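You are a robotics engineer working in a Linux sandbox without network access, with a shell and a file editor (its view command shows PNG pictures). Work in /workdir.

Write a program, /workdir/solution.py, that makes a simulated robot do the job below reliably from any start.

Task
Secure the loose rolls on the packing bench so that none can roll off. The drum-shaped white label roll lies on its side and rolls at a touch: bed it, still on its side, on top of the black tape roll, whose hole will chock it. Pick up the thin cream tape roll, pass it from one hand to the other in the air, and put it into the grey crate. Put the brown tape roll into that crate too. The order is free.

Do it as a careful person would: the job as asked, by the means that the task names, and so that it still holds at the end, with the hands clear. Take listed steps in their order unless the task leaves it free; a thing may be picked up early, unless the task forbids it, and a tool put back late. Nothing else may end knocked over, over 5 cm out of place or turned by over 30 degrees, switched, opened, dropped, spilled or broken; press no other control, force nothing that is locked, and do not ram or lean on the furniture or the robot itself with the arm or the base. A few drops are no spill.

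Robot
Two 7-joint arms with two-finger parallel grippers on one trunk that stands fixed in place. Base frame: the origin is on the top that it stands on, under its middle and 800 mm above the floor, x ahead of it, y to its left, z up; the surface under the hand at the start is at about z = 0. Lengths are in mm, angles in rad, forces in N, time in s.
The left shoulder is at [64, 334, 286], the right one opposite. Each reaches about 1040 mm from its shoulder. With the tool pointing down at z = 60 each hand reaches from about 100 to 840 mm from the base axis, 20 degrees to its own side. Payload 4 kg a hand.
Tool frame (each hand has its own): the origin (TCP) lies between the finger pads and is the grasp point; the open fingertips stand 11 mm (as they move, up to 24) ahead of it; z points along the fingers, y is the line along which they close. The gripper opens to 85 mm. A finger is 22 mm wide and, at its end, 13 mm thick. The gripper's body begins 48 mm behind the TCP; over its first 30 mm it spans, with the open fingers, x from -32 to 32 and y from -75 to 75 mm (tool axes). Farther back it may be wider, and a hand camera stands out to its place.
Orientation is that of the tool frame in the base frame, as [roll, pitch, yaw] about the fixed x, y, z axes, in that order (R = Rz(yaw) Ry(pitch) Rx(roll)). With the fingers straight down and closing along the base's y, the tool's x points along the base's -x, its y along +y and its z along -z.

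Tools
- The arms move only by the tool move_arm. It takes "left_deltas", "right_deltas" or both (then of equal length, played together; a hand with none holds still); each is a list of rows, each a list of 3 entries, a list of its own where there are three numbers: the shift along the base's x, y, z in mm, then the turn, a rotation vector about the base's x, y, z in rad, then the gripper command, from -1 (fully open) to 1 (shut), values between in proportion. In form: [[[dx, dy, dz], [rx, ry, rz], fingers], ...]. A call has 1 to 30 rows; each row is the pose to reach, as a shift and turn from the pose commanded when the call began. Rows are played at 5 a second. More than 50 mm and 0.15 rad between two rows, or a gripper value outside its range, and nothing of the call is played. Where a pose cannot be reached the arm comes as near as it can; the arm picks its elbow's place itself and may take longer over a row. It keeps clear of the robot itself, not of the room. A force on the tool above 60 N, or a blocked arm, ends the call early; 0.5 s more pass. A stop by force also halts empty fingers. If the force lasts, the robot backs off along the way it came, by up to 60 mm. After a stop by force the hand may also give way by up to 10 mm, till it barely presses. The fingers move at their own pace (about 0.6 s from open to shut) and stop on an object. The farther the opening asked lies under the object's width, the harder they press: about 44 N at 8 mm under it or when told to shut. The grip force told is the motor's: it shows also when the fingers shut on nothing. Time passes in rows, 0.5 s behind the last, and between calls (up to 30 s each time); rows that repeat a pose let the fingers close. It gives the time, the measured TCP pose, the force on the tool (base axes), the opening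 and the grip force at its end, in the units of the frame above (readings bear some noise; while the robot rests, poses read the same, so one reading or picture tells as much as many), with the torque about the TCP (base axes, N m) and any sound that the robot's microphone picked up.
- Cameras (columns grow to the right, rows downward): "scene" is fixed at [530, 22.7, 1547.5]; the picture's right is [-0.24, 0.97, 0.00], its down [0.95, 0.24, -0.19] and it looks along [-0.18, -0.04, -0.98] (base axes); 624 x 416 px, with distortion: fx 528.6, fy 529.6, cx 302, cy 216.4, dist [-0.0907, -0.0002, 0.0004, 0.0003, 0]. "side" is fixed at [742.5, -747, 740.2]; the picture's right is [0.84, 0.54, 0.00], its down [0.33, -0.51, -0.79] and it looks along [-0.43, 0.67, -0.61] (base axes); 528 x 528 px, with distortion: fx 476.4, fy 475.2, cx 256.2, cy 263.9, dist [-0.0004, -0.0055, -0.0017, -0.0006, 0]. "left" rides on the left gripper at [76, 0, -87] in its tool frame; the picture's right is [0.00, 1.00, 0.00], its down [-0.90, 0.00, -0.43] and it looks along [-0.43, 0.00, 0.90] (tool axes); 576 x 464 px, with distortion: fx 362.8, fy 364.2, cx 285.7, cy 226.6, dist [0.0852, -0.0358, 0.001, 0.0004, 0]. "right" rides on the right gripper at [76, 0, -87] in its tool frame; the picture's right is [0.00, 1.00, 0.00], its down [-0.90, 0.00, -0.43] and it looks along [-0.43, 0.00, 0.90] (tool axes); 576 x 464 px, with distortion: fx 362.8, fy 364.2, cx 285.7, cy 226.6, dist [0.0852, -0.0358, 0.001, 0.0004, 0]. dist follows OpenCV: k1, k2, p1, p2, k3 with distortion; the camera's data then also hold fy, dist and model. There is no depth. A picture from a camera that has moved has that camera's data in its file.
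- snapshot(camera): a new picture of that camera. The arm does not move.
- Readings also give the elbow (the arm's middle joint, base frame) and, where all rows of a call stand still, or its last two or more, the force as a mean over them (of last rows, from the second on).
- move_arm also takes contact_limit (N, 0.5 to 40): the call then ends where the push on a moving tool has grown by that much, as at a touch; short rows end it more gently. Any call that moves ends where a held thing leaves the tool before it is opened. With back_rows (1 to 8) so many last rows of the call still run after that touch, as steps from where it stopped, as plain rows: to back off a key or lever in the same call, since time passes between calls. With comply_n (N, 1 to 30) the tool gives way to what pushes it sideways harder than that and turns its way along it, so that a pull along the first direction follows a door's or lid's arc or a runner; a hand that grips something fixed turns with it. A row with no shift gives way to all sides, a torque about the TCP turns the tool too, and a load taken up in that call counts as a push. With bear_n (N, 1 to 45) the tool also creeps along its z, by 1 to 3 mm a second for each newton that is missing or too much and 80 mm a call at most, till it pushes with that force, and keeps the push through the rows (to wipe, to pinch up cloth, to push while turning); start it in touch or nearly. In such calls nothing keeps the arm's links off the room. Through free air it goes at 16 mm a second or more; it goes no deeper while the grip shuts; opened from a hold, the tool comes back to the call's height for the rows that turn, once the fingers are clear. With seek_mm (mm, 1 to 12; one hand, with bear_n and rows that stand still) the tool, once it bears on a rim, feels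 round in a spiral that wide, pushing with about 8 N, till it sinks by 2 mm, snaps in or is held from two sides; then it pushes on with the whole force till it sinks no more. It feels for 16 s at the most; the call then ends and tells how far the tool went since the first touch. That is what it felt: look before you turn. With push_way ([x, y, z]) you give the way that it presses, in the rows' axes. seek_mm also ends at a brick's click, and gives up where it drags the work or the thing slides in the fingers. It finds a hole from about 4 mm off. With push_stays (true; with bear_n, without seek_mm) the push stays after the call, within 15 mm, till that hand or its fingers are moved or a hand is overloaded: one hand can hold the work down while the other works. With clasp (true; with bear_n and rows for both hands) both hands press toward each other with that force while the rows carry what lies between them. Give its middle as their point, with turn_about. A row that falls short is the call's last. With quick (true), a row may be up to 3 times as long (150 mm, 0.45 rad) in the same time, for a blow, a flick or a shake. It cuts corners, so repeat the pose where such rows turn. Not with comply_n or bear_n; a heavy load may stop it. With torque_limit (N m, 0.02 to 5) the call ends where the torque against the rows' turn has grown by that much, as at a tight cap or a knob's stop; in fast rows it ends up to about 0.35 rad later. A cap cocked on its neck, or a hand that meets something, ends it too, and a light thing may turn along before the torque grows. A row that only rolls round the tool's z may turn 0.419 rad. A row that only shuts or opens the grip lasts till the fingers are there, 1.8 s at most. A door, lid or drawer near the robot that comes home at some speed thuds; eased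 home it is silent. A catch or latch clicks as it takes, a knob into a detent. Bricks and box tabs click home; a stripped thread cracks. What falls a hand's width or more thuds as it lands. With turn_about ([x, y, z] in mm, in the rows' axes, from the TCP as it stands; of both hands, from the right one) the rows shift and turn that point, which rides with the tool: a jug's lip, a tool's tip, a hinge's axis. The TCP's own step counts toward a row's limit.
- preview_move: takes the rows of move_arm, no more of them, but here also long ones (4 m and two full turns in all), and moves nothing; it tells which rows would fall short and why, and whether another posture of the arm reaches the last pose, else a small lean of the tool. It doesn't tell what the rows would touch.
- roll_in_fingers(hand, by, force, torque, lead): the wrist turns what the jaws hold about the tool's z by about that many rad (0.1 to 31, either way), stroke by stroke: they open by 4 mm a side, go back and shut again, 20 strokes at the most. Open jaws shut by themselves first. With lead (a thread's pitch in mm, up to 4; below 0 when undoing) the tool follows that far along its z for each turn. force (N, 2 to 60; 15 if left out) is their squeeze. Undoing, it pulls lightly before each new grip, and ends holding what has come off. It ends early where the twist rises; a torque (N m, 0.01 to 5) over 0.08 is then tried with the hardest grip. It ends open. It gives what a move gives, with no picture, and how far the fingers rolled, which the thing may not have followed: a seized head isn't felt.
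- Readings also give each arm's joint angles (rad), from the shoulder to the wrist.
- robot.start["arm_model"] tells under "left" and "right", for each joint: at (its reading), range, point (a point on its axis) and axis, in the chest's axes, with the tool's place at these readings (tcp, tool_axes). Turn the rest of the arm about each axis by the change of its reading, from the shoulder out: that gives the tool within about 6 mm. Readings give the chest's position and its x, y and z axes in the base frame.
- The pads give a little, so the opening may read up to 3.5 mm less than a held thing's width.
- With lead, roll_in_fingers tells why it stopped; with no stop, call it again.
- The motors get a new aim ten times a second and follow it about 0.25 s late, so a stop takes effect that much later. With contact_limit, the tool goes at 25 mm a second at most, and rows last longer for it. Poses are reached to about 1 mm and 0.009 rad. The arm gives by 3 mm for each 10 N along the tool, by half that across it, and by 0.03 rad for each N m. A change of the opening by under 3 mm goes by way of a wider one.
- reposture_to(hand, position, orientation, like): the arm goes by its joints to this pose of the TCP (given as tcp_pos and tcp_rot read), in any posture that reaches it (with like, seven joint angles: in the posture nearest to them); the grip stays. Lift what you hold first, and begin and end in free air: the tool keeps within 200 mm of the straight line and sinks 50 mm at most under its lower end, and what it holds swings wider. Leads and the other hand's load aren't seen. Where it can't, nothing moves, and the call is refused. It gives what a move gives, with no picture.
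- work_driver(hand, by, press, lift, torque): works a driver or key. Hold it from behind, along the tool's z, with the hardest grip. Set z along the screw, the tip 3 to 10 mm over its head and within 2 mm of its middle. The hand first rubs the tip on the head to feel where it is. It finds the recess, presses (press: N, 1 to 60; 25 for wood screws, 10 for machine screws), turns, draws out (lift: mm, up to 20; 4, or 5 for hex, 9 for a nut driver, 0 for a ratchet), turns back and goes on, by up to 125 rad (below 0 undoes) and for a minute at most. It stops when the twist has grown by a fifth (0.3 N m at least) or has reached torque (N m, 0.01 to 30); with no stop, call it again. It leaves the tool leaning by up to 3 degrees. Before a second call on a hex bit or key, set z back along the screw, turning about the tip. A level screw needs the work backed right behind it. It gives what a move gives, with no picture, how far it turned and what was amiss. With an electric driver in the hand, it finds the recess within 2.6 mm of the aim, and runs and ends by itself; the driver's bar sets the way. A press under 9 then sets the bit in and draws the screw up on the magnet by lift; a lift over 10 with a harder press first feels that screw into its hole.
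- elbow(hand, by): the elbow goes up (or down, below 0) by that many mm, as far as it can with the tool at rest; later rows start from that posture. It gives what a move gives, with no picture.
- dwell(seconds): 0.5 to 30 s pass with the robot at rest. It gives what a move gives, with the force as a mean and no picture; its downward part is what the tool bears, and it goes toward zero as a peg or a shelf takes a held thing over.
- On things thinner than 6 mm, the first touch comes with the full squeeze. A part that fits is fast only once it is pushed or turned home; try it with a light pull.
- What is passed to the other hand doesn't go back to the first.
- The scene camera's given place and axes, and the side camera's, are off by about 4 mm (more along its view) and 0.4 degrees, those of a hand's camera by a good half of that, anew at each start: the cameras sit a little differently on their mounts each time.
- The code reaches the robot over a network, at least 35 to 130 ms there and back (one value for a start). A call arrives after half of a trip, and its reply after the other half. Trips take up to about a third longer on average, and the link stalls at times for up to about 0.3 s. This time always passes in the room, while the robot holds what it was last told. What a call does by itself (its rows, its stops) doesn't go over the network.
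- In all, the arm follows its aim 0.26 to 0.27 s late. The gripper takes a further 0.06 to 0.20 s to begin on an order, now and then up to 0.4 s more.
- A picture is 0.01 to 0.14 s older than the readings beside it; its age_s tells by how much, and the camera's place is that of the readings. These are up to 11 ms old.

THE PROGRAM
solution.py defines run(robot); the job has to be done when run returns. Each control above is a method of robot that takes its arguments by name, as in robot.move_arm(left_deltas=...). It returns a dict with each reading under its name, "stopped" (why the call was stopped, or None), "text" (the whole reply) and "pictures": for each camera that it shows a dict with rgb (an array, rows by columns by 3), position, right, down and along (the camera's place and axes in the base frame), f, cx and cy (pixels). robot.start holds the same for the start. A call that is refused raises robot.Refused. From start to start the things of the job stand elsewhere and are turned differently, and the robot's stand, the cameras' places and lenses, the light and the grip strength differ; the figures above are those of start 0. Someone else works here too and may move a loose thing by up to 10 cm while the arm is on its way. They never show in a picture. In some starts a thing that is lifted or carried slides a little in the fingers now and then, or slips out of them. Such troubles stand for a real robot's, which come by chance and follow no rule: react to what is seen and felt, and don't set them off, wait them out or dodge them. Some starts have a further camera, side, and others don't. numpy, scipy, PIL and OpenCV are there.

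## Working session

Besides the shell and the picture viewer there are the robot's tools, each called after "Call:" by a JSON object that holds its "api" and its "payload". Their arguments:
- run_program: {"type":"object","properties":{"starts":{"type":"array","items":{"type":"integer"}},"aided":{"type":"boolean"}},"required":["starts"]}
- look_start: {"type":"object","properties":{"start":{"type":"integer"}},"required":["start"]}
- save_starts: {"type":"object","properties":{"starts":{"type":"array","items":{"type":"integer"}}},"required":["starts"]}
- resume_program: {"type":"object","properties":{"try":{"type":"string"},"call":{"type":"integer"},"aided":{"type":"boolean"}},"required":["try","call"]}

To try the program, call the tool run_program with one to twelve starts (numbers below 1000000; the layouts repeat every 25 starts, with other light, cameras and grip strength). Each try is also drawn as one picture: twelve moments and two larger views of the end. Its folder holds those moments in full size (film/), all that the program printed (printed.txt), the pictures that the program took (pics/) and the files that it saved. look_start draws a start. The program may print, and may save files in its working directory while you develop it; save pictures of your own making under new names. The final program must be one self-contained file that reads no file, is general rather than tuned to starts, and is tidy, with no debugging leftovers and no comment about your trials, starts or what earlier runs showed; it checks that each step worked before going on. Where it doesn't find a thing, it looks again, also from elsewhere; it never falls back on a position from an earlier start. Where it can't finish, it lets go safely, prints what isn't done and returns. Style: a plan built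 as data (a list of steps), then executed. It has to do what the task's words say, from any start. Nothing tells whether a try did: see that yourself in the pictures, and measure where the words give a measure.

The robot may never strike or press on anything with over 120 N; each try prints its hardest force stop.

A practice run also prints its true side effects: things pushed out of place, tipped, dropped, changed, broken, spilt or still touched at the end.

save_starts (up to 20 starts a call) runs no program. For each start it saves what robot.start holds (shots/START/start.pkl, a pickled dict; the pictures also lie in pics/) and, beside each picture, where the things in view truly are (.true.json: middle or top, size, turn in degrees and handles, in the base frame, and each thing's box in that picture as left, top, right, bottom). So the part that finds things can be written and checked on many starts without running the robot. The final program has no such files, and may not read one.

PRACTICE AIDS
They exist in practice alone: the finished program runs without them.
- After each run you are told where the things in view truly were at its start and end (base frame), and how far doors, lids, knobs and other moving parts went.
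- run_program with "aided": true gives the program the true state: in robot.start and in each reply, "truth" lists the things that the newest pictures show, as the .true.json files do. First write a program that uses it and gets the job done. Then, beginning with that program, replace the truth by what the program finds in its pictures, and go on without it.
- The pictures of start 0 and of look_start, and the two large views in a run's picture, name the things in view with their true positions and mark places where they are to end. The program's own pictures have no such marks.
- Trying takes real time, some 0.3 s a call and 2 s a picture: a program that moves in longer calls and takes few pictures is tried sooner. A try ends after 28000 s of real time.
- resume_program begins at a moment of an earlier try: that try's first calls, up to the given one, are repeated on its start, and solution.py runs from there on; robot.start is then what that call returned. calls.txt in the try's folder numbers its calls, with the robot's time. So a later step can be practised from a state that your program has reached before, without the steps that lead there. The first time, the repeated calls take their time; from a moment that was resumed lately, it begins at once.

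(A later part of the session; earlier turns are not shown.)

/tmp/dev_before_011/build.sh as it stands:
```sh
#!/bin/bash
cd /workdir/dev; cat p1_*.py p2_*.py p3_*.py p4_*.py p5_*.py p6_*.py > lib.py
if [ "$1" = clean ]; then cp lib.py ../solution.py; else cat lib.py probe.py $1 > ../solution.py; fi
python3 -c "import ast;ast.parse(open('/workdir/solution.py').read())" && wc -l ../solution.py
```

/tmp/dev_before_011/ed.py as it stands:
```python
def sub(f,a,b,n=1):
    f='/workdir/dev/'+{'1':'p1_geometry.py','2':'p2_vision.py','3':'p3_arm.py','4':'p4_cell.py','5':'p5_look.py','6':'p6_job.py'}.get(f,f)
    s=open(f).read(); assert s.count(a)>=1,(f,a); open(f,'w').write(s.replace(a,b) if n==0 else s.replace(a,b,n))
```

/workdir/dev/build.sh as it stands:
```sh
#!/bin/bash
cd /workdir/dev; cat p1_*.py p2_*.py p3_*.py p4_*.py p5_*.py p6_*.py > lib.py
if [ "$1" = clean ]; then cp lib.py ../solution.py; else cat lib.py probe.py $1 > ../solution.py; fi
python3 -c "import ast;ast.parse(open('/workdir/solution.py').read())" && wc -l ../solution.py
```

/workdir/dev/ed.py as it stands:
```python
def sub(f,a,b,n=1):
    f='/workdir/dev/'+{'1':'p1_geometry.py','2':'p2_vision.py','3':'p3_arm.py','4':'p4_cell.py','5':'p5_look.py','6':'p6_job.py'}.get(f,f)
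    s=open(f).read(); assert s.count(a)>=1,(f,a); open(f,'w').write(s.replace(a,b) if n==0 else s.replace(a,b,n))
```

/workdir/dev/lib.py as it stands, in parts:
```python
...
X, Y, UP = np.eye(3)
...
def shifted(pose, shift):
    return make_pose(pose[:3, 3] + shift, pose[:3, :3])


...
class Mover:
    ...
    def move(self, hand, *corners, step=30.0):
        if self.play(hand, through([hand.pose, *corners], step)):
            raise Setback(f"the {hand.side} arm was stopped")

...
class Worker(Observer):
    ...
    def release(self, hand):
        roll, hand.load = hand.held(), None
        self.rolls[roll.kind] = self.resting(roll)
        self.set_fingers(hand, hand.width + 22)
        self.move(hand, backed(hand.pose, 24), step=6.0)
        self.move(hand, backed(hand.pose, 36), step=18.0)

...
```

Call:
{"api": "run_program", "payload": {"starts": [4000,4001,4002,4003,4004,4006,4007,4008,4009,4010,4022,4023]}}

```text
start 4000: the program ran to its end; ended at 240 s after 128 calls; force stops 0; side effects: none; picture: runs/017_start4000/film.png
truly, at the start (base frame, mm): label roll middle [209.0, -263.0, 40.0], turned 78.0 degrees; duct tape middle [467.0, -153.0, 24.0], turned 63.0 degrees; masking tape middle [402.0, -321.0, 13.0], turned 152.0 degrees; weighing tote middle [400.0, 160.0, 90.0], turned -180.0 degrees; parcel tape roll middle [568.0, -314.0, 24.0], turned -173.0 degrees; right box flap middle [230.0, -528.0, 319.0], turned to 112.0 degrees (shut 0.0, open 110.0)
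truly, at the end (base frame, mm): label roll middle [470.0, -143.0, 87.0], turned 75.0 degrees; duct tape middle [467.0, -153.0, 24.0], turned 63.0 degrees; masking tape middle [319.0, 164.0, 17.0], turned -123.0 degrees; weighing tote middle [400.0, 160.0, 90.0], turned -180.0 degrees; parcel tape roll middle [479.0, 193.0, 28.0], turned -159.0 degrees; right box flap middle [230.0, -528.0, 319.0], turned to 112.0 degrees (shut 0.0, open 110.0); front box flap middle [424.0, -710.0, 316.0], turned to 108.0 degrees (shut 0.0, open 110.0)
truly, parts that move: right box flap turns from 0 (shut) to 110 (open) degrees: 112 at the start, 112 to 112 on the way, 112 at the end; front box flap turns from 0 (shut) to 110 (open) degrees: 108 at the start, 108 to 108 on the way, 108 at the end
all done

start 4001: the program ran to its end; ended at 247 s after 136 calls; force stops 0; side effects: none; picture: runs/017_start4001/film.png
truly, at the start (base frame, mm): label roll middle [302.0, -241.0, 40.0], turned -10.0 degrees; duct tape middle [514.0, -98.0, 24.0], turned 111.0 degrees; masking tape middle [460.0, -287.0, 13.0], turned -35.0 degrees; weighing tote middle [450.0, 160.0, 90.0], turned 180.0 degrees; parcel tape roll middle [695.0, -302.0, 24.0], turned 153.0 degrees; right box flap middle [280.0, -528.0, 319.0], turned to 112.0 degrees (shut 0.0, open 110.0)
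truly, at the end (base frame, mm): label roll middle [503.0, -93.0, 85.0], turned -15.0 degrees; duct tape middle [514.0, -97.0, 24.0], turned 111.0 degrees; masking tape middle [372.0, 161.0, 17.0], turned 101.0 degrees; weighing tote middle [450.0, 160.0, 90.0], turned -180.0 degrees; parcel tape roll middle [529.0, 191.0, 28.0], turned 161.0 degrees; right box flap middle [280.0, -528.0, 319.0], turned to 112.0 degrees (shut 0.0, open 110.0); front box flap middle [473.0, -710.0, 316.0], turned to 108.0 degrees (shut 0.0, open 110.0)
truly, parts that move: right box flap turns from 0 (shut) to 110 (open) degrees: 112 at the start, 112 to 112 on the way, 112 at the end; front box flap turns from 0 (shut) to 110 (open) degrees: 108 at the start, 108 to 108 on the way, 108 at the end
  setback: the cream tape roll has moved
  setback: the cream tape roll has moved
all done

start 4002: the program ran to its end; ended at 235 s after 128 calls; force stops 0; side effects: none; picture: runs/017_start4002/film.png
truly, at the start (base frame, mm): label roll middle [329.0, -194.0, 40.0], turned 148.0 degrees; duct tape middle [502.0, -109.0, 24.0], turned -117.0 degrees; masking tape middle [471.0, -349.0, 13.0], turned -97.0 degrees; weighing tote middle [400.0, 160.0, 90.0], turned 180.0 degrees; parcel tape roll middle [661.0, -352.0, 24.0], turned -108.0 degrees; right box flap middle [230.0, -528.0, 319.0], turned to 112.0 degrees (shut 0.0, open 110.0)
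truly, at the end (base frame, mm): label roll middle [492.0, -103.0, 86.0], turned 151.0 degrees; duct tape middle [503.0, -109.0, 24.0], turned -117.0 degrees; masking tape middle [318.0, 162.0, 17.0], turned 138.0 degrees; weighing tote middle [400.0, 160.0, 90.0], turned -180.0 degrees; parcel tape roll middle [479.0, 191.0, 28.0], turned -85.0 degrees; right box flap middle [230.0, -528.0, 319.0], turned to 112.0 degrees (shut 0.0, open 110.0); front box flap middle [423.0, -710.0, 316.0], turned to 108.0 degrees (shut 0.0, open 110.0)
truly, parts that move: right box flap turns from 0 (shut) to 110 (open) degrees: 112 at the start, 112 to 112 on the way, 112 at the end; front box flap turns from 0 (shut) to 110 (open) degrees: 108 at the start, 108 to 108 on the way, 108 at the end
all done

start 4003: the program ran to its end; ended at 284 s after 141 calls; force stops 0; side effects: none; picture: runs/017_start4003/film.png
truly, at the start (base frame, mm): label roll middle [337.0, -72.0, 40.0], turned -49.0 degrees; duct tape middle [483.0, -79.0, 24.0], turned 163.0 degrees; masking tape middle [405.0, -312.0, 13.0], turned 14.0 degrees; weighing tote middle [400.0, 160.0, 90.0], turned 180.0 degrees; parcel tape roll middle [636.0, -296.0, 24.0], turned 82.0 degrees; right box flap middle [230.0, -528.0, 319.0], turned to 112.0 degrees (shut 0.0, open 110.0)
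truly, at the end (base frame, mm): label roll middle [478.0, -70.0, 87.0], turned -61.0 degrees; duct tape middle [483.0, -79.0, 24.0], turned 163.0 degrees; masking tape middle [480.0, 156.0, 17.0], turned -75.0 degrees; weighing tote middle [400.0, 160.0, 90.0], turned 180.0 degrees; parcel tape roll middle [321.0, 188.0, 28.0], turned 156.0 degrees; right box flap middle [230.0, -528.0, 319.0], turned to 112.0 degrees (shut 0.0, open 110.0); front box flap middle [423.0, -710.0, 316.0], turned to 108.0 degrees (shut 0.0, open 110.0)
truly, parts that move: right box flap turns from 0 (shut) to 110 (open) degrees: 112 at the start, 112 to 112 on the way, 112 at the end; front box flap turns from 0 (shut) to 110 (open) degrees: 108 at the start, 108 to 108 on the way, 108 at the end
  setback: the cream tape roll is not where it was seen
all done

start 4004: the program ran to its end; ended at 286 s after 139 calls; force stops 0; side effects: none; picture: runs/017_start4004/film.png
truly, at the start (base frame, mm): label roll middle [263.0, -134.0, 40.0], turned -43.0 degrees; duct tape middle [451.0, -101.0, 24.0], turned -178.0 degrees; masking tape middle [387.0, -293.0, 13.0], turned -45.0 degrees; weighing tote middle [400.0, 160.0, 90.0], turned -180.0 degrees; parcel tape roll middle [668.0, -281.0, 24.0], turned -83.0 degrees; right box flap middle [230.0, -528.0, 319.0], turned to 112.0 degrees (shut 0.0, open 110.0); front box flap middle [424.0, -710.0, 316.0], turned to 108.0 degrees (shut 0.0, open 110.0)
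truly, at the end (base frame, mm): label roll middle [443.0, -93.0, 87.0], turned -44.0 degrees; duct tape middle [451.0, -101.0, 24.0], turned -178.0 degrees; masking tape middle [322.0, 161.0, 17.0], turned 179.0 degrees; weighing tote middle [400.0, 160.0, 90.0], turned -180.0 degrees; parcel tape roll middle [481.0, 161.0, 28.0], turned -81.0 degrees; right box flap middle [230.0, -528.0, 319.0], turned to 112.0 degrees (shut 0.0, open 110.0); front box flap middle [424.0, -710.0, 316.0], turned to 108.0 degrees (shut 0.0, open 110.0)
truly, parts that move: right box flap turns from 0 (shut) to 110 (open) degrees: 112 at the start, 112 to 112 on the way, 112 at the end; front box flap turns from 0 (shut) to 110 (open) degrees: 108 at the start, 108 to 108 on the way, 108 at the end
  setback: the cream tape roll is not where it was seen
all done

start 4006: the program ran to its end; ended at 227 s after 127 calls; force stops 0; side effects: none; picture: runs/017_start4006/film.png
truly, at the start (base frame, mm): label roll middle [189.0, -130.0, 40.0], turned -100.0 degrees; duct tape middle [462.0, -167.0, 24.0], turned 148.0 degrees; masking tape middle [377.0, -340.0, 13.0], turned 18.0 degrees; weighing tote middle [373.0, 113.0, 90.0], turned -177.0 degrees; parcel tape roll middle [536.0, -363.0, 24.0], turned 136.0 degrees; right box flap middle [230.0, -528.0, 319.0], turned to 112.0 degrees (shut 0.0, open 110.0); front box flap middle [424.0, -710.0, 316.0], turned to 108.0 degrees (shut 0.0, open 110.0); cardboard offcut middle [480.0, -487.0, 2.0], turned 130.0 degrees; open sample box middle [230.0, -710.0, 123.0], turned 90.0 degrees
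truly, at the end (base frame, mm): label roll middle [465.0, -156.0, 87.0], turned -105.0 degrees; duct tape middle [463.0, -166.0, 24.0], turned 148.0 degrees; masking tape middle [292.0, 110.0, 17.0], turned 36.0 degrees; weighing tote middle [373.0, 113.0, 90.0], turned -177.0 degrees; parcel tape roll middle [452.0, 149.0, 28.0], turned 158.0 degrees; right box flap middle [230.0, -528.0, 319.0], turned to 112.0 degrees (shut 0.0, open 110.0); front box flap middle [424.0, -710.0, 316.0], turned to 108.0 degrees (shut 0.0, open 110.0)
truly, parts that move: right box flap turns from 0 (shut) to 110 (open) degrees: 112 at the start, 112 to 112 on the way, 112 at the end; front box flap turns from 0 (shut) to 110 (open) degrees: 108 at the start, 108 to 108 on the way, 108 at the end
all done

start 4007: the program ran to its end; ended at 253 s after 130 calls; force stops 0; side effects: none; picture: runs/017_start4007/film.png
truly, at the start (base frame, mm): label roll middle [239.0, -206.0, 40.0], turned 175.0 degrees; duct tape middle [473.0, -82.0, 24.0], turned 75.0 degrees; masking tape middle [339.0, -364.0, 13.0], turned -116.0 degrees; weighing tote middle [400.0, 160.0, 90.0], turned 180.0 degrees; parcel tape roll middle [583.0, -302.0, 24.0], turned -90.0 degrees; right box flap middle [230.0, -528.0, 319.0], turned to 112.0 degrees (shut 0.0, open 110.0)
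truly, at the end (base frame, mm): label roll middle [462.0, -89.0, 85.0], turned -150.0 degrees; duct tape middle [473.0, -82.0, 24.0], turned 75.0 degrees; masking tape middle [479.0, 160.0, 17.0], turned 73.0 degrees; weighing tote middle [400.0, 160.0, 90.0], turned 180.0 degrees; parcel tape roll middle [320.0, 190.0, 28.0], turned -21.0 degrees; right box flap middle [230.0, -528.0, 319.0], turned to 112.0 degrees (shut 0.0, open 110.0); front box flap middle [423.0, -710.0, 316.0], turned to 108.0 degrees (shut 0.0, open 110.0)
truly, parts that move: right box flap turns from 0 (shut) to 110 (open) degrees: 112 at the start, 112 to 112 on the way, 112 at the end; front box flap turns from 0 (shut) to 110 (open) degrees: 108 at the start, 108 to 108 on the way, 108 at the end
all done

start 4008: the program ran to its end; ended at 241 s after 130 calls; force stops 0; side effects: none; picture: runs/017_start4008/film.png
truly, at the start (base frame, mm): label roll middle [218.0, -160.0, 40.0], turned -118.0 degrees; duct tape middle [486.0, -119.0, 24.0], turned 122.0 degrees; masking tape middle [320.0, -411.0, 13.0], turned 58.0 degrees; weighing tote middle [400.0, 160.0, 90.0], turned 180.0 degrees; parcel tape roll middle [520.0, -345.0, 24.0], turned -154.0 degrees; right box flap middle [230.0, -528.0, 319.0], turned to 112.0 degrees (shut 0.0, open 110.0)
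truly, at the end (base frame, mm): label roll middle [492.0, -110.0, 86.0], turned -120.0 degrees; duct tape middle [487.0, -119.0, 24.0], turned 122.0 degrees; masking tape middle [479.0, 158.0, 17.0], turned -85.0 degrees; weighing tote middle [400.0, 160.0, 90.0], turned 180.0 degrees; parcel tape roll middle [319.0, 188.0, 28.0], turned -79.0 degrees; right box flap middle [230.0, -528.0, 319.0], turned to 112.0 degrees (shut 0.0, open 110.0); front box flap middle [423.0, -710.0, 316.0], turned to 108.0 degrees (shut 0.0, open 110.0)
truly, parts that move: right box flap turns from 0 (shut) to 110 (open) degrees: 112 at the start, 112 to 112 on the way, 112 at the end; front box flap turns from 0 (shut) to 110 (open) degrees: 108 at the start, 108 to 108 on the way, 108 at the end
all done

start 4009: the program ran to its end; ended at 300 s after 156 calls; force stops 0; side effects: none; picture: runs/017_start4009/film.png
truly, at the start (base frame, mm): label roll middle [321.0, -129.0, 40.0], turned -171.0 degrees; duct tape middle [550.0, -150.0, 24.0], turned 90.0 degrees; masking tape middle [473.0, -280.0, 13.0], turned -177.0 degrees; weighing tote middle [589.0, 125.0, 90.0], turned -10.0 degrees; parcel tape roll middle [756.0, -223.0, 24.0], turned -9.0 degrees; right box flap middle [280.0, -528.0, 319.0], turned to 112.0 degrees (shut 0.0, open 110.0); front box flap middle [474.0, -710.0, 316.0], turned to 108.0 degrees (shut 0.0, open 110.0)
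truly, at the end (base frame, mm): label roll middle [540.0, -153.0, 87.0], turned -165.0 degrees; duct tape middle [550.0, -150.0, 24.0], turned 90.0 degrees; masking tape middle [510.0, 140.0, 17.0], turned -140.0 degrees; weighing tote middle [589.0, 125.0, 90.0], turned -10.0 degrees; parcel tape roll middle [667.0, 112.0, 28.0], turned -12.0 degrees; right box flap middle [280.0, -528.0, 319.0], turned to 112.0 degrees (shut 0.0, open 110.0); front box flap middle [474.0, -710.0, 316.0], turned to 108.0 degrees (shut 0.0, open 110.0)
truly, parts that move: right box flap turns from 0 (shut) to 110 (open) degrees: 112 at the start, 112 to 112 on the way, 112 at the end; front box flap turns from 0 (shut) to 110 (open) degrees: 108 at the start, 108 to 108 on the way, 108 at the end
  setback: the brown tape roll has moved
  setback: the right arm fell short
all done

start 4010: the program ran to its end; ended at 233 s after 128 calls; force stops 0; side effects: none; picture: runs/017_start4010/film.png
truly, at the start (base frame, mm): label roll middle [211.0, -179.0, 40.0], turned 105.0 degrees; duct tape middle [484.0, -129.0, 24.0], turned 97.0 degrees; masking tape middle [343.0, -260.0, 13.0], turned 9.0 degrees; weighing tote middle [435.0, 115.0, 90.0], turned -5.0 degrees; parcel tape roll middle [643.0, -229.0, 24.0], turned 166.0 degrees; right box flap middle [230.0, -528.0, 319.0], turned to 112.0 degrees (shut 0.0, open 110.0)
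truly, at the end (base frame, mm): label roll middle [479.0, -120.0, 86.0], turned 120.0 degrees; duct tape middle [484.0, -129.0, 24.0], turned 97.0 degrees; masking tape middle [514.0, 108.0, 17.0], turned -59.0 degrees; weighing tote middle [435.0, 115.0, 90.0], turned -5.0 degrees; parcel tape roll middle [358.0, 151.0, 28.0], turned -128.0 degrees; right box flap middle [230.0, -528.0, 319.0], turned to 112.0 degrees (shut 0.0, open 110.0); front box flap middle [424.0, -710.0, 316.0], turned to 108.0 degrees (shut 0.0, open 110.0)
truly, parts that move: right box flap turns from 0 (shut) to 110 (open) degrees: 112 at the start, 112 to 112 on the way, 112 at the end; front box flap turns from 0 (shut) to 110 (open) degrees: 108 at the start, 108 to 108 on the way, 108 at the end
all done

start 4022: the program ran to its end; ended at 239 s after 136 calls; force stops 0; side effects: none; picture: runs/017_start4022/film.png
truly, at the start (base frame, mm): label roll middle [230.0, -237.0, 40.0], turned 98.0 degrees; duct tape middle [511.0, -129.0, 24.0], turned 173.0 degrees; masking tape middle [318.0, -414.0, 13.0], turned 72.0 degrees; weighing tote middle [400.0, 160.0, 90.0], turned -180.0 degrees; parcel tape roll middle [536.0, -351.0, 24.0], turned 168.0 degrees; right box flap middle [230.0, -528.0, 319.0], turned to 112.0 degrees (shut 0.0, open 110.0); front box flap middle [424.0, -710.0, 316.0], turned to 108.0 degrees (shut 0.0, open 110.0)
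truly, at the end (base frame, mm): label roll middle [511.0, -117.0, 86.0], turned 89.0 degrees; duct tape middle [512.0, -129.0, 24.0], turned 173.0 degrees; masking tape middle [481.0, 160.0, 17.0], turned -68.0 degrees; weighing tote middle [400.0, 160.0, 90.0], turned -180.0 degrees; parcel tape roll middle [319.0, 160.0, 28.0], turned -177.0 degrees; right box flap middle [230.0, -528.0, 319.0], turned to 112.0 degrees (shut 0.0, open 110.0); front box flap middle [424.0, -710.0, 316.0], turned to 108.0 degrees (shut 0.0, open 110.0)
truly, parts that move: right box flap turns from 0 (shut) to 110 (open) degrees: 112 at the start, 112 to 112 on the way, 112 at the end; front box flap turns from 0 (shut) to 110 (open) degrees: 108 at the start, 108 to 108 on the way, 108 at the end
  setback: the brown tape roll has moved
  setback: the label roll has moved
all done

start 4023: the program ran to its end; ended at 266 s after 150 calls; force stops 0; side effects: none; picture: runs/017_start4023/film.png
truly, at the start (base frame, mm): label roll middle [214.0, -189.0, 40.0], turned 105.0 degrees; duct tape middle [532.0, -160.0, 24.0], turned 48.0 degrees; masking tape middle [363.0, -262.0, 13.0], turned 81.0 degrees; weighing tote middle [400.0, 128.0, 90.0], turned -172.0 degrees; parcel tape roll middle [605.0, -367.0, 24.0], turned 81.0 degrees; right box flap middle [230.0, -528.0, 319.0], turned to 112.0 degrees (shut 0.0, open 110.0); front box flap middle [424.0, -710.0, 316.0], turned to 108.0 degrees (shut 0.0, open 110.0)
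truly, at the end (base frame, mm): label roll middle [529.0, -150.0, 86.0], turned 105.0 degrees; duct tape middle [533.0, -160.0, 24.0], turned 48.0 degrees; masking tape middle [320.0, 117.0, 17.0], turned -25.0 degrees; weighing tote middle [400.0, 128.0, 90.0], turned -172.0 degrees; parcel tape roll middle [479.0, 138.0, 28.0], turned 94.0 degrees; right box flap middle [230.0, -528.0, 319.0], turned to 112.0 degrees (shut 0.0, open 110.0); front box flap middle [424.0, -710.0, 316.0], turned to 108.0 degrees (shut 0.0, open 110.0)
truly, parts that move: right box flap turns from 0 (shut) to 110 (open) degrees: 112 at the start, 112 to 112 on the way, 112 at the end; front box flap turns from 0 (shut) to 110 (open) degrees: 108 at the start, 108 to 108 on the way, 108 at the end
  setback: the brown tape roll slipped out of the right hand
all done
```

```bash
cd /workdir && sed -n '/^pick up the brown/,/^pick up the label/p' runs/017_start4009/log.txt | cut -c1-230 | head -90
```

```text
pick up the brown tape roll
      m #59 t140.2 move l [408 402 487] o41.2 F[-0.1  0.6 -0.5] q[ 0.1  0.1  0.4  1.2 -0.1  1.9 -1.3]  
      m #60 t142.2 move l [406 402 488] o85.5 F[ 0.  -0.1 -0.2] q[ 0.1  0.1  0.4  1.2 -0.1  1.9 -1.3]  
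    chose the rest pose: left cost 0 0.1s slant 0 x[0. 1. 0.]
      m #62 t145.9 move r [ 711 -222  146] o85.1 F[ 0.7  0.3 -1.1] q[ 0.1  1.  -0.1  0.8  0.1  1.4 -1.8]  
      m #63 t147.1 move r [ 710 -221  147] o42.8 F[-0.6  0.3  0.5] q[ 0.1  1.  -0.1  0.8  0.1  1.4 -1.8]  
    chose the brown tape roll: right cost 0 0.1s slant 0 x[-0. -1. -0.]
    locate #64 0.2s brown s0.52 c[ 756.4 -222.2   24. ] tilt0.0 yaw0
      m #65 t148.9 move r [ 714 -222   82] o42.8 F[-0.1  0.   0.6] q[ 0.1  1.1 -0.1  0.8  0.1  1.2 -1.8]  
    spot #66 1.2s brown s0.54 c[ 690.5 -230.    24. ] tilt0.0 yaw0
    locate #66 1.4s brown s0.54 c[ 690.5 -230.    24. ] tilt0.0 yaw0
  setback: the brown tape roll has moved
pick up the brown tape roll
      m #68 t152.7 move r [ 649 -240  148] o42.8 F[ 0.5 -0.2  0.1] q[ 0.1  0.8 -0.1  1.2  0.1  1.2 -1.5]  
    chose the brown tape roll: right cost 1 0.1s slant 0 x[ 0.3 -1.   0. ]
    locate #69 0.2s brown s0.52 c[ 690.8 -230.2   24. ] tilt0.0 yaw0
      m #70 t154.5 move r [ 647 -242   84] o42.8 F[-0.1 -0.1  0.4] q[ 0.1  0.9 -0.2  1.2  0.1  1.  -1.5]  
    locate #71 0.2s brown s0.52 c[ 690.9 -230.    24. ] tilt0.0 yaw0
      m #72 t155.7 move r [ 648 -242   86] o42.8 F[-0.1 -0.1  0.8] q[ 0.1  0.9 -0.2  1.2  0.1  1.  -1.5]  
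      m #73 t158.7 move r [ 647 -244   40] o42.8 F[-0.4  0.4 -0.5] q[ 0.1  0.9 -0.1  1.3  0.1  0.9 -1.5]  
      m #74 t159.9 move r [ 647 -244   41] o17.1 F[-0.7 -0.1  1.5] q[ 0.1  0.9 -0.1  1.3  0.1  0.9 -1.5]  
      m #75 t161.5 move r [ 647 -243   61] o17.1 F[ 0.4  0.5 -0.7] q[ 0.1  0.9 -0.1  1.2  0.1  1.  -1.5]  
      m #76 t162.7 move r [ 649 -242  120] o17.1 F[ 1.1 -0.3 -0.4] q[ 0.1  0.8 -0.2  1.2  0.1  1.1 -1.5]  
    in_air #77 0.3s brown s0.51 c[ 692.  -229.6  102.7] tilt0.0 yaw18
    load right brown [ -1.1 -44.4  17.7] [ -0.    0.1 -57.3]
put the brown tape roll into the crate
      m #79 t166.9 move r [ 650 -244  291] o17.1 F[ 0.   0.4 -2.3] q[ 0.1  0.7 -0.1  0.8  0.1  1.6 -1.5]  
      m #80 t170.1 move r [622 102 289] o16.7 F[-0.2  0.5 -1.6] q[ 0.6  0.8 -0.1  0.8  0.1  1.2 -2.2]  
      m #81 t171.1 move r [622 108 270] o16.7 F[ 0.2 -0.7 -1.4] q[ 0.6  0.8 -0.1  0.9  0.1  1.1 -2.2]  
    chose the crate's floor: right cost 38 0.1s slant 0 x[ 0.1 -1.  -0. ]
    in_air #82 0.2s brown s0.51 c[669.  113.9 266.3] tilt19.9 yaw37
    load right brown [ -0.9 -44.3  17.8] [  0.    0.  -57.3]
      m #83 t180.5 move r [623 111  64] o16.7 F[ 0.3 -0.5 -0.7] q[ 0.6  1.3 -0.1  0.4  0.1  1.5 -2.2]  
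      m #84 t182.6 move r [624 108  45] o17.1 F[-0.3  0.2  1.7] q[ 0.6  1.3 -0.1  0.5  0.1  1.4 -2.2] stopped in row 7 (right hand): the force on the tool changed by as much as  
      m #85 t183.8 move r [624 107  45] o39.5 F[0.  0.8 0.5] q[ 0.6  1.3 -0.1  0.5  0.1  1.4 -2.2]  
      m #86 t185.5 move r [624 107  68] o39.8 F[1.  0.2 0.1] q[ 0.6  1.3 -0.1  0.4  0.1  1.5 -2.2]  
      m #87 t186.5 move r [624 107 103] o39.0 F[-0.1  0.8  0.2] q[ 0.6  1.2 -0.1  0.3  0.1  1.5 -2.2]  
      m #88 t187.9 move r [625 106 153] o39.4 F[ 0.1 -0.1 -0.9] q[ 0.7  1.3 -0.1  0.   0.1  1.8 -2.2]  
  setback: the right arm fell short
pick up the brown tape roll
      m #89 t190.2 move r [625 104 331] o39.2 F[0.  0.6 0.1] q[ 0.6  0.8 -0.1  0.7  0.1  1.3 -2.2]  
      m #90 t193.4 repo r [ 409 -400  486] o39.2 F[-0.5  0.   0.8] q[-0.1  0.1  0.1  1.1 -0.   1.9 -1.4]  
      m #91 t194.6 move r [ 410 -400  485] o85.2 F[ 0.5 -0.3  0. ] q[-0.1  0.1  0.1  1.1 -0.   1.9 -1.4]  
    chose the rest pose: right cost 0 0.1s slant 0 x[ 0. -1.  0.]
      m #93 t198.4 move l [625 101 154] o85.5 F[-0.4  0.3 -0.4] q[ 0.5  0.8  0.3  1.1 -0.2  1.3 -2.1]  
      m #94 t200.1 move l [625 101 154] o42.3 F[ 0.5 -0.5  0.6] q[ 0.5  0.8  0.3  1.1 -0.2  1.3 -2.1]  
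    chose the brown tape roll: left cost 1 0.1s slant 0 x[-0.3  1.   0. ]
    locate #95 0.2s brown s0.56 c[668.3 111.2  28.5] tilt0.0 yaw0
      m #96 t201.9 move l [626  98  87] o42.3 F[ 0.2 -1.1 -0.1] q[ 0.5  0.9  0.3  1.1 -0.3  1.1 -2.1]  
    locate #97 0.2s brown s0.57 c[668.4 111.1  28.5] tilt0.0 yaw0
      m #98 t203.1 move l [624 100  88] o42.3 F[-0.1  0.3 -0.5] q[ 0.5  0.9  0.3  1.2 -0.3  1.1 -2.1]  
      m #99 t205.9 move l [625  98  44] o42.3 F[0.8 0.1 0.6] q[ 0.5  1.   0.3  1.2 -0.3  1.  -2. ]  
      m #100 t207.2 move l [625  99  44] o17.0 F[-0.5  0.3  0.7] q[ 0.5  1.   0.3  1.2 -0.3  1.  -2. ]  
      m #101 t208.6 move l [624 100  64] o17.0 F[ 0.2  0.5 -1.6] q[ 0.5  0.9  0.3  1.2 -0.3  1.  -2. ]  
      m #102 t210.0 move l [625  98 124] o17.0 F[ 0.2  0.7 -1.6] q[ 0.5  0.9  0.3  1.1 -0.2  1.2 -2.1]  
    in_air #103 0.3s brown s0.50 c[668.1 108.7 107.8] tilt0.2 yaw12
    load left brown [-0.8 44.7 17. ] [  0.    0.1 -57.3]
put the brown tape roll into the crate
      m #105 t215.2 move l [628  94 271] o17.0 F[-0.4 -0.9 -2.2] q[ 0.5  0.8  0.4  0.8 -0.3  1.6 -2.3]  
    chose the crate's floor: left cost 25 0.1s slant 0 x[-0.4  0.9  0. ]
    in_air #106 0.3s brown s0.48 c[668.7 111.6 253.5] tilt0.5 yaw26
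    load left brown [-1.2 44.5 16.8] [  0.    0.3 -57.3]
      m #107 t224.6 move l [624  95  63] o16.5 F[ 0.1 -0.5 -0.5] q[ 0.6  1.   0.3  1.2 -0.3  1.1 -2.2]  
      m #108 t226.6 move l [627  94  45] o16.5 F[ 0.3  0.3 -0.1] q[ 0.5  1.   0.3  1.2 -0.3  1.  -2.2] stopped in row 7 (left hand): the force on the tool changed by as much as w 
      m #109 t227.8 move l [626  95  45] o39.1 F[-0.4  0.2  0.5] q[ 0.5  1.   0.3  1.2 -0.3  1.  -2.2]  
      m #110 t229.3 move l [627  93  68] o39.1 F[ 0.3  0.  -0.1] q[ 0.6  0.9  0.3  1.2 -0.3  1.1 -2.2]  
      m #111 t230.4 move l [627  93 104] o39.1 F[-0.8  0.4  0.8] q[ 0.6  0.9  0.3  1.1 -0.3  1.1 -2.2]  
      m #112 t231.4 move l [624  91 165] o39.1 F[-0.2 -0.3 -0.3] q[ 0.6  0.8  0.4  1.1 -0.3  1.3 -2.2]  
    locate #113 0.2s brown s0.57 c[667.  112.1  28.5] tilt0.0 yaw0
pick up the label roll
```

```bash
cd /workdir/dev && python3 - <<'E'
from ed import sub
sub('6','''        self.release(hand)
        self.move(hand, shifted(hand.pose, 60 * UP))
''','''        self.release(hand)
        self.move(hand, top)
''')
E
./build.sh; (timeout 560 python3 -W ignore fake.py 0 30 100 > /tmp/fa.txt &  timeout 560 python3 -W ignore fake.py 30 60 100 > /tmp/fb.txt; wait); cat /tmp/fa.txt /tmp/fb.txt
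```

```text
1666 ../solution.py
```

```bash
cd /workdir/dev && ./build.sh clean && cd .. && awk 'length>120' solution.py | wc -l; grep -nE "open\(|pickle|np\.(load|save)|truth|imread|imwrite|import " solution.py; grep -n "print(" solution.py; md5sum solution.py; tail -75 solution.py
```

```text
1603 ../solution.py
0
8:from contextlib import suppress
9:from copy import copy
10:from dataclasses import dataclass, replace
11:from itertools import chain, product
12:from typing import Callable
14:import cv2
15:import numpy as np
16:from scipy.spatial.distance import cdist
17:from scipy.spatial.transform import Rotation
1582:        print(f"  setback: {trouble}")
1596:            print(step.name)
1603:    print("not done: " + "; ".join(undone) if undone else "all done")
cf9c04faabaa4140a3d037ab4fb64ea1  solution.py
        self.inspected = True

    def let_go(self):
        for hand in self.hands:
            if hand.load:
                self.put_back(hand.load.kind)


# ---------------------------------------------------------------------------- the plan


@dataclass
class Step:
    """One step of the plan; it is taken when it is the first one whose result does not hold."""
    part: str
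    name: str
    action: Callable
    holds: Callable
    tries: int = 9


def make_plan(work):
    def in_hand(kind):
        return lambda: work.holder(kind) or kind in work.placed

    def placed(kind):
        return lambda: kind in work.placed

    return [
        Step("all", "look the bench over", work.survey, lambda: work.surveyed, 3),
        Step("cream", "pick up the cream tape roll", lambda: work.pick(CREAM), in_hand(CREAM)),
        Step("cream", "pass the cream tape roll to the other hand", work.hand_over, lambda: work.receiver),
        Step("cream", "put the cream tape roll into the crate", lambda: work.stow(CREAM), placed(CREAM)),
        Step("brown", "pick up the brown tape roll", lambda: work.pick(BROWN), in_hand(BROWN)),
        Step("brown", "put the brown tape roll into the crate", lambda: work.stow(BROWN), placed(BROWN)),
        Step("black", "put the black tape roll back", lambda: work.put_back(BLACK), lambda: not work.holder(BLACK)),
        Step("label", "find the black tape roll", lambda: work.find(BLACK), lambda: BLACK in work.rolls, 4),
        Step("label", "pick up the label roll", lambda: work.pick(LABEL), in_hand(LABEL)),
        Step("black", "pick up the shoved black tape roll", lambda: work.pick(BLACK),
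             lambda: LABEL in work.placed or not work.shoved(BLACK), 3),
        Step("label", "bed the label roll on the black tape roll", work.bed, placed(LABEL)),
        Step("check", "check the result", work.inspect, lambda: work.inspected, 5),
        Step("free", "set down what is still held", work.let_go, lambda: not any(h.load for h in work.hands), 4),
        Step("clear", "take the hands clear", work.withdraw, lambda: all(map(Hand.parked, work.hands)), 5),
    ]


def attempt(work, action):
    """Runs an action and tells whether it went through."""
    try:
        action()
        work.doubt = 0
    except (Setback, work.robot.Refused) as trouble:
        print(f"  setback: {trouble}")
        work.doubt += 1
    return not work.doubt


def run(robot):
    work = Worker(robot)
    plan, given_up = make_plan(work), set()
    while "all" not in given_up:
        step = next((step for step in plan if step.part not in given_up and not step.holds()), None)
        if step is None:
            break
        if step.tries:
            step.tries -= 1
            print(step.name)
            attempt(work, step.action)
        else:
            given_up.add(step.part)
        if step.part in given_up or work.doubt == 4:
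            any(attempt(work, work.let_go) for _ in range(4))
    undone = [step.name for step in plan if not step.holds()]
    print("not done: " + "; ".join(undone) if undone else "all done")
```

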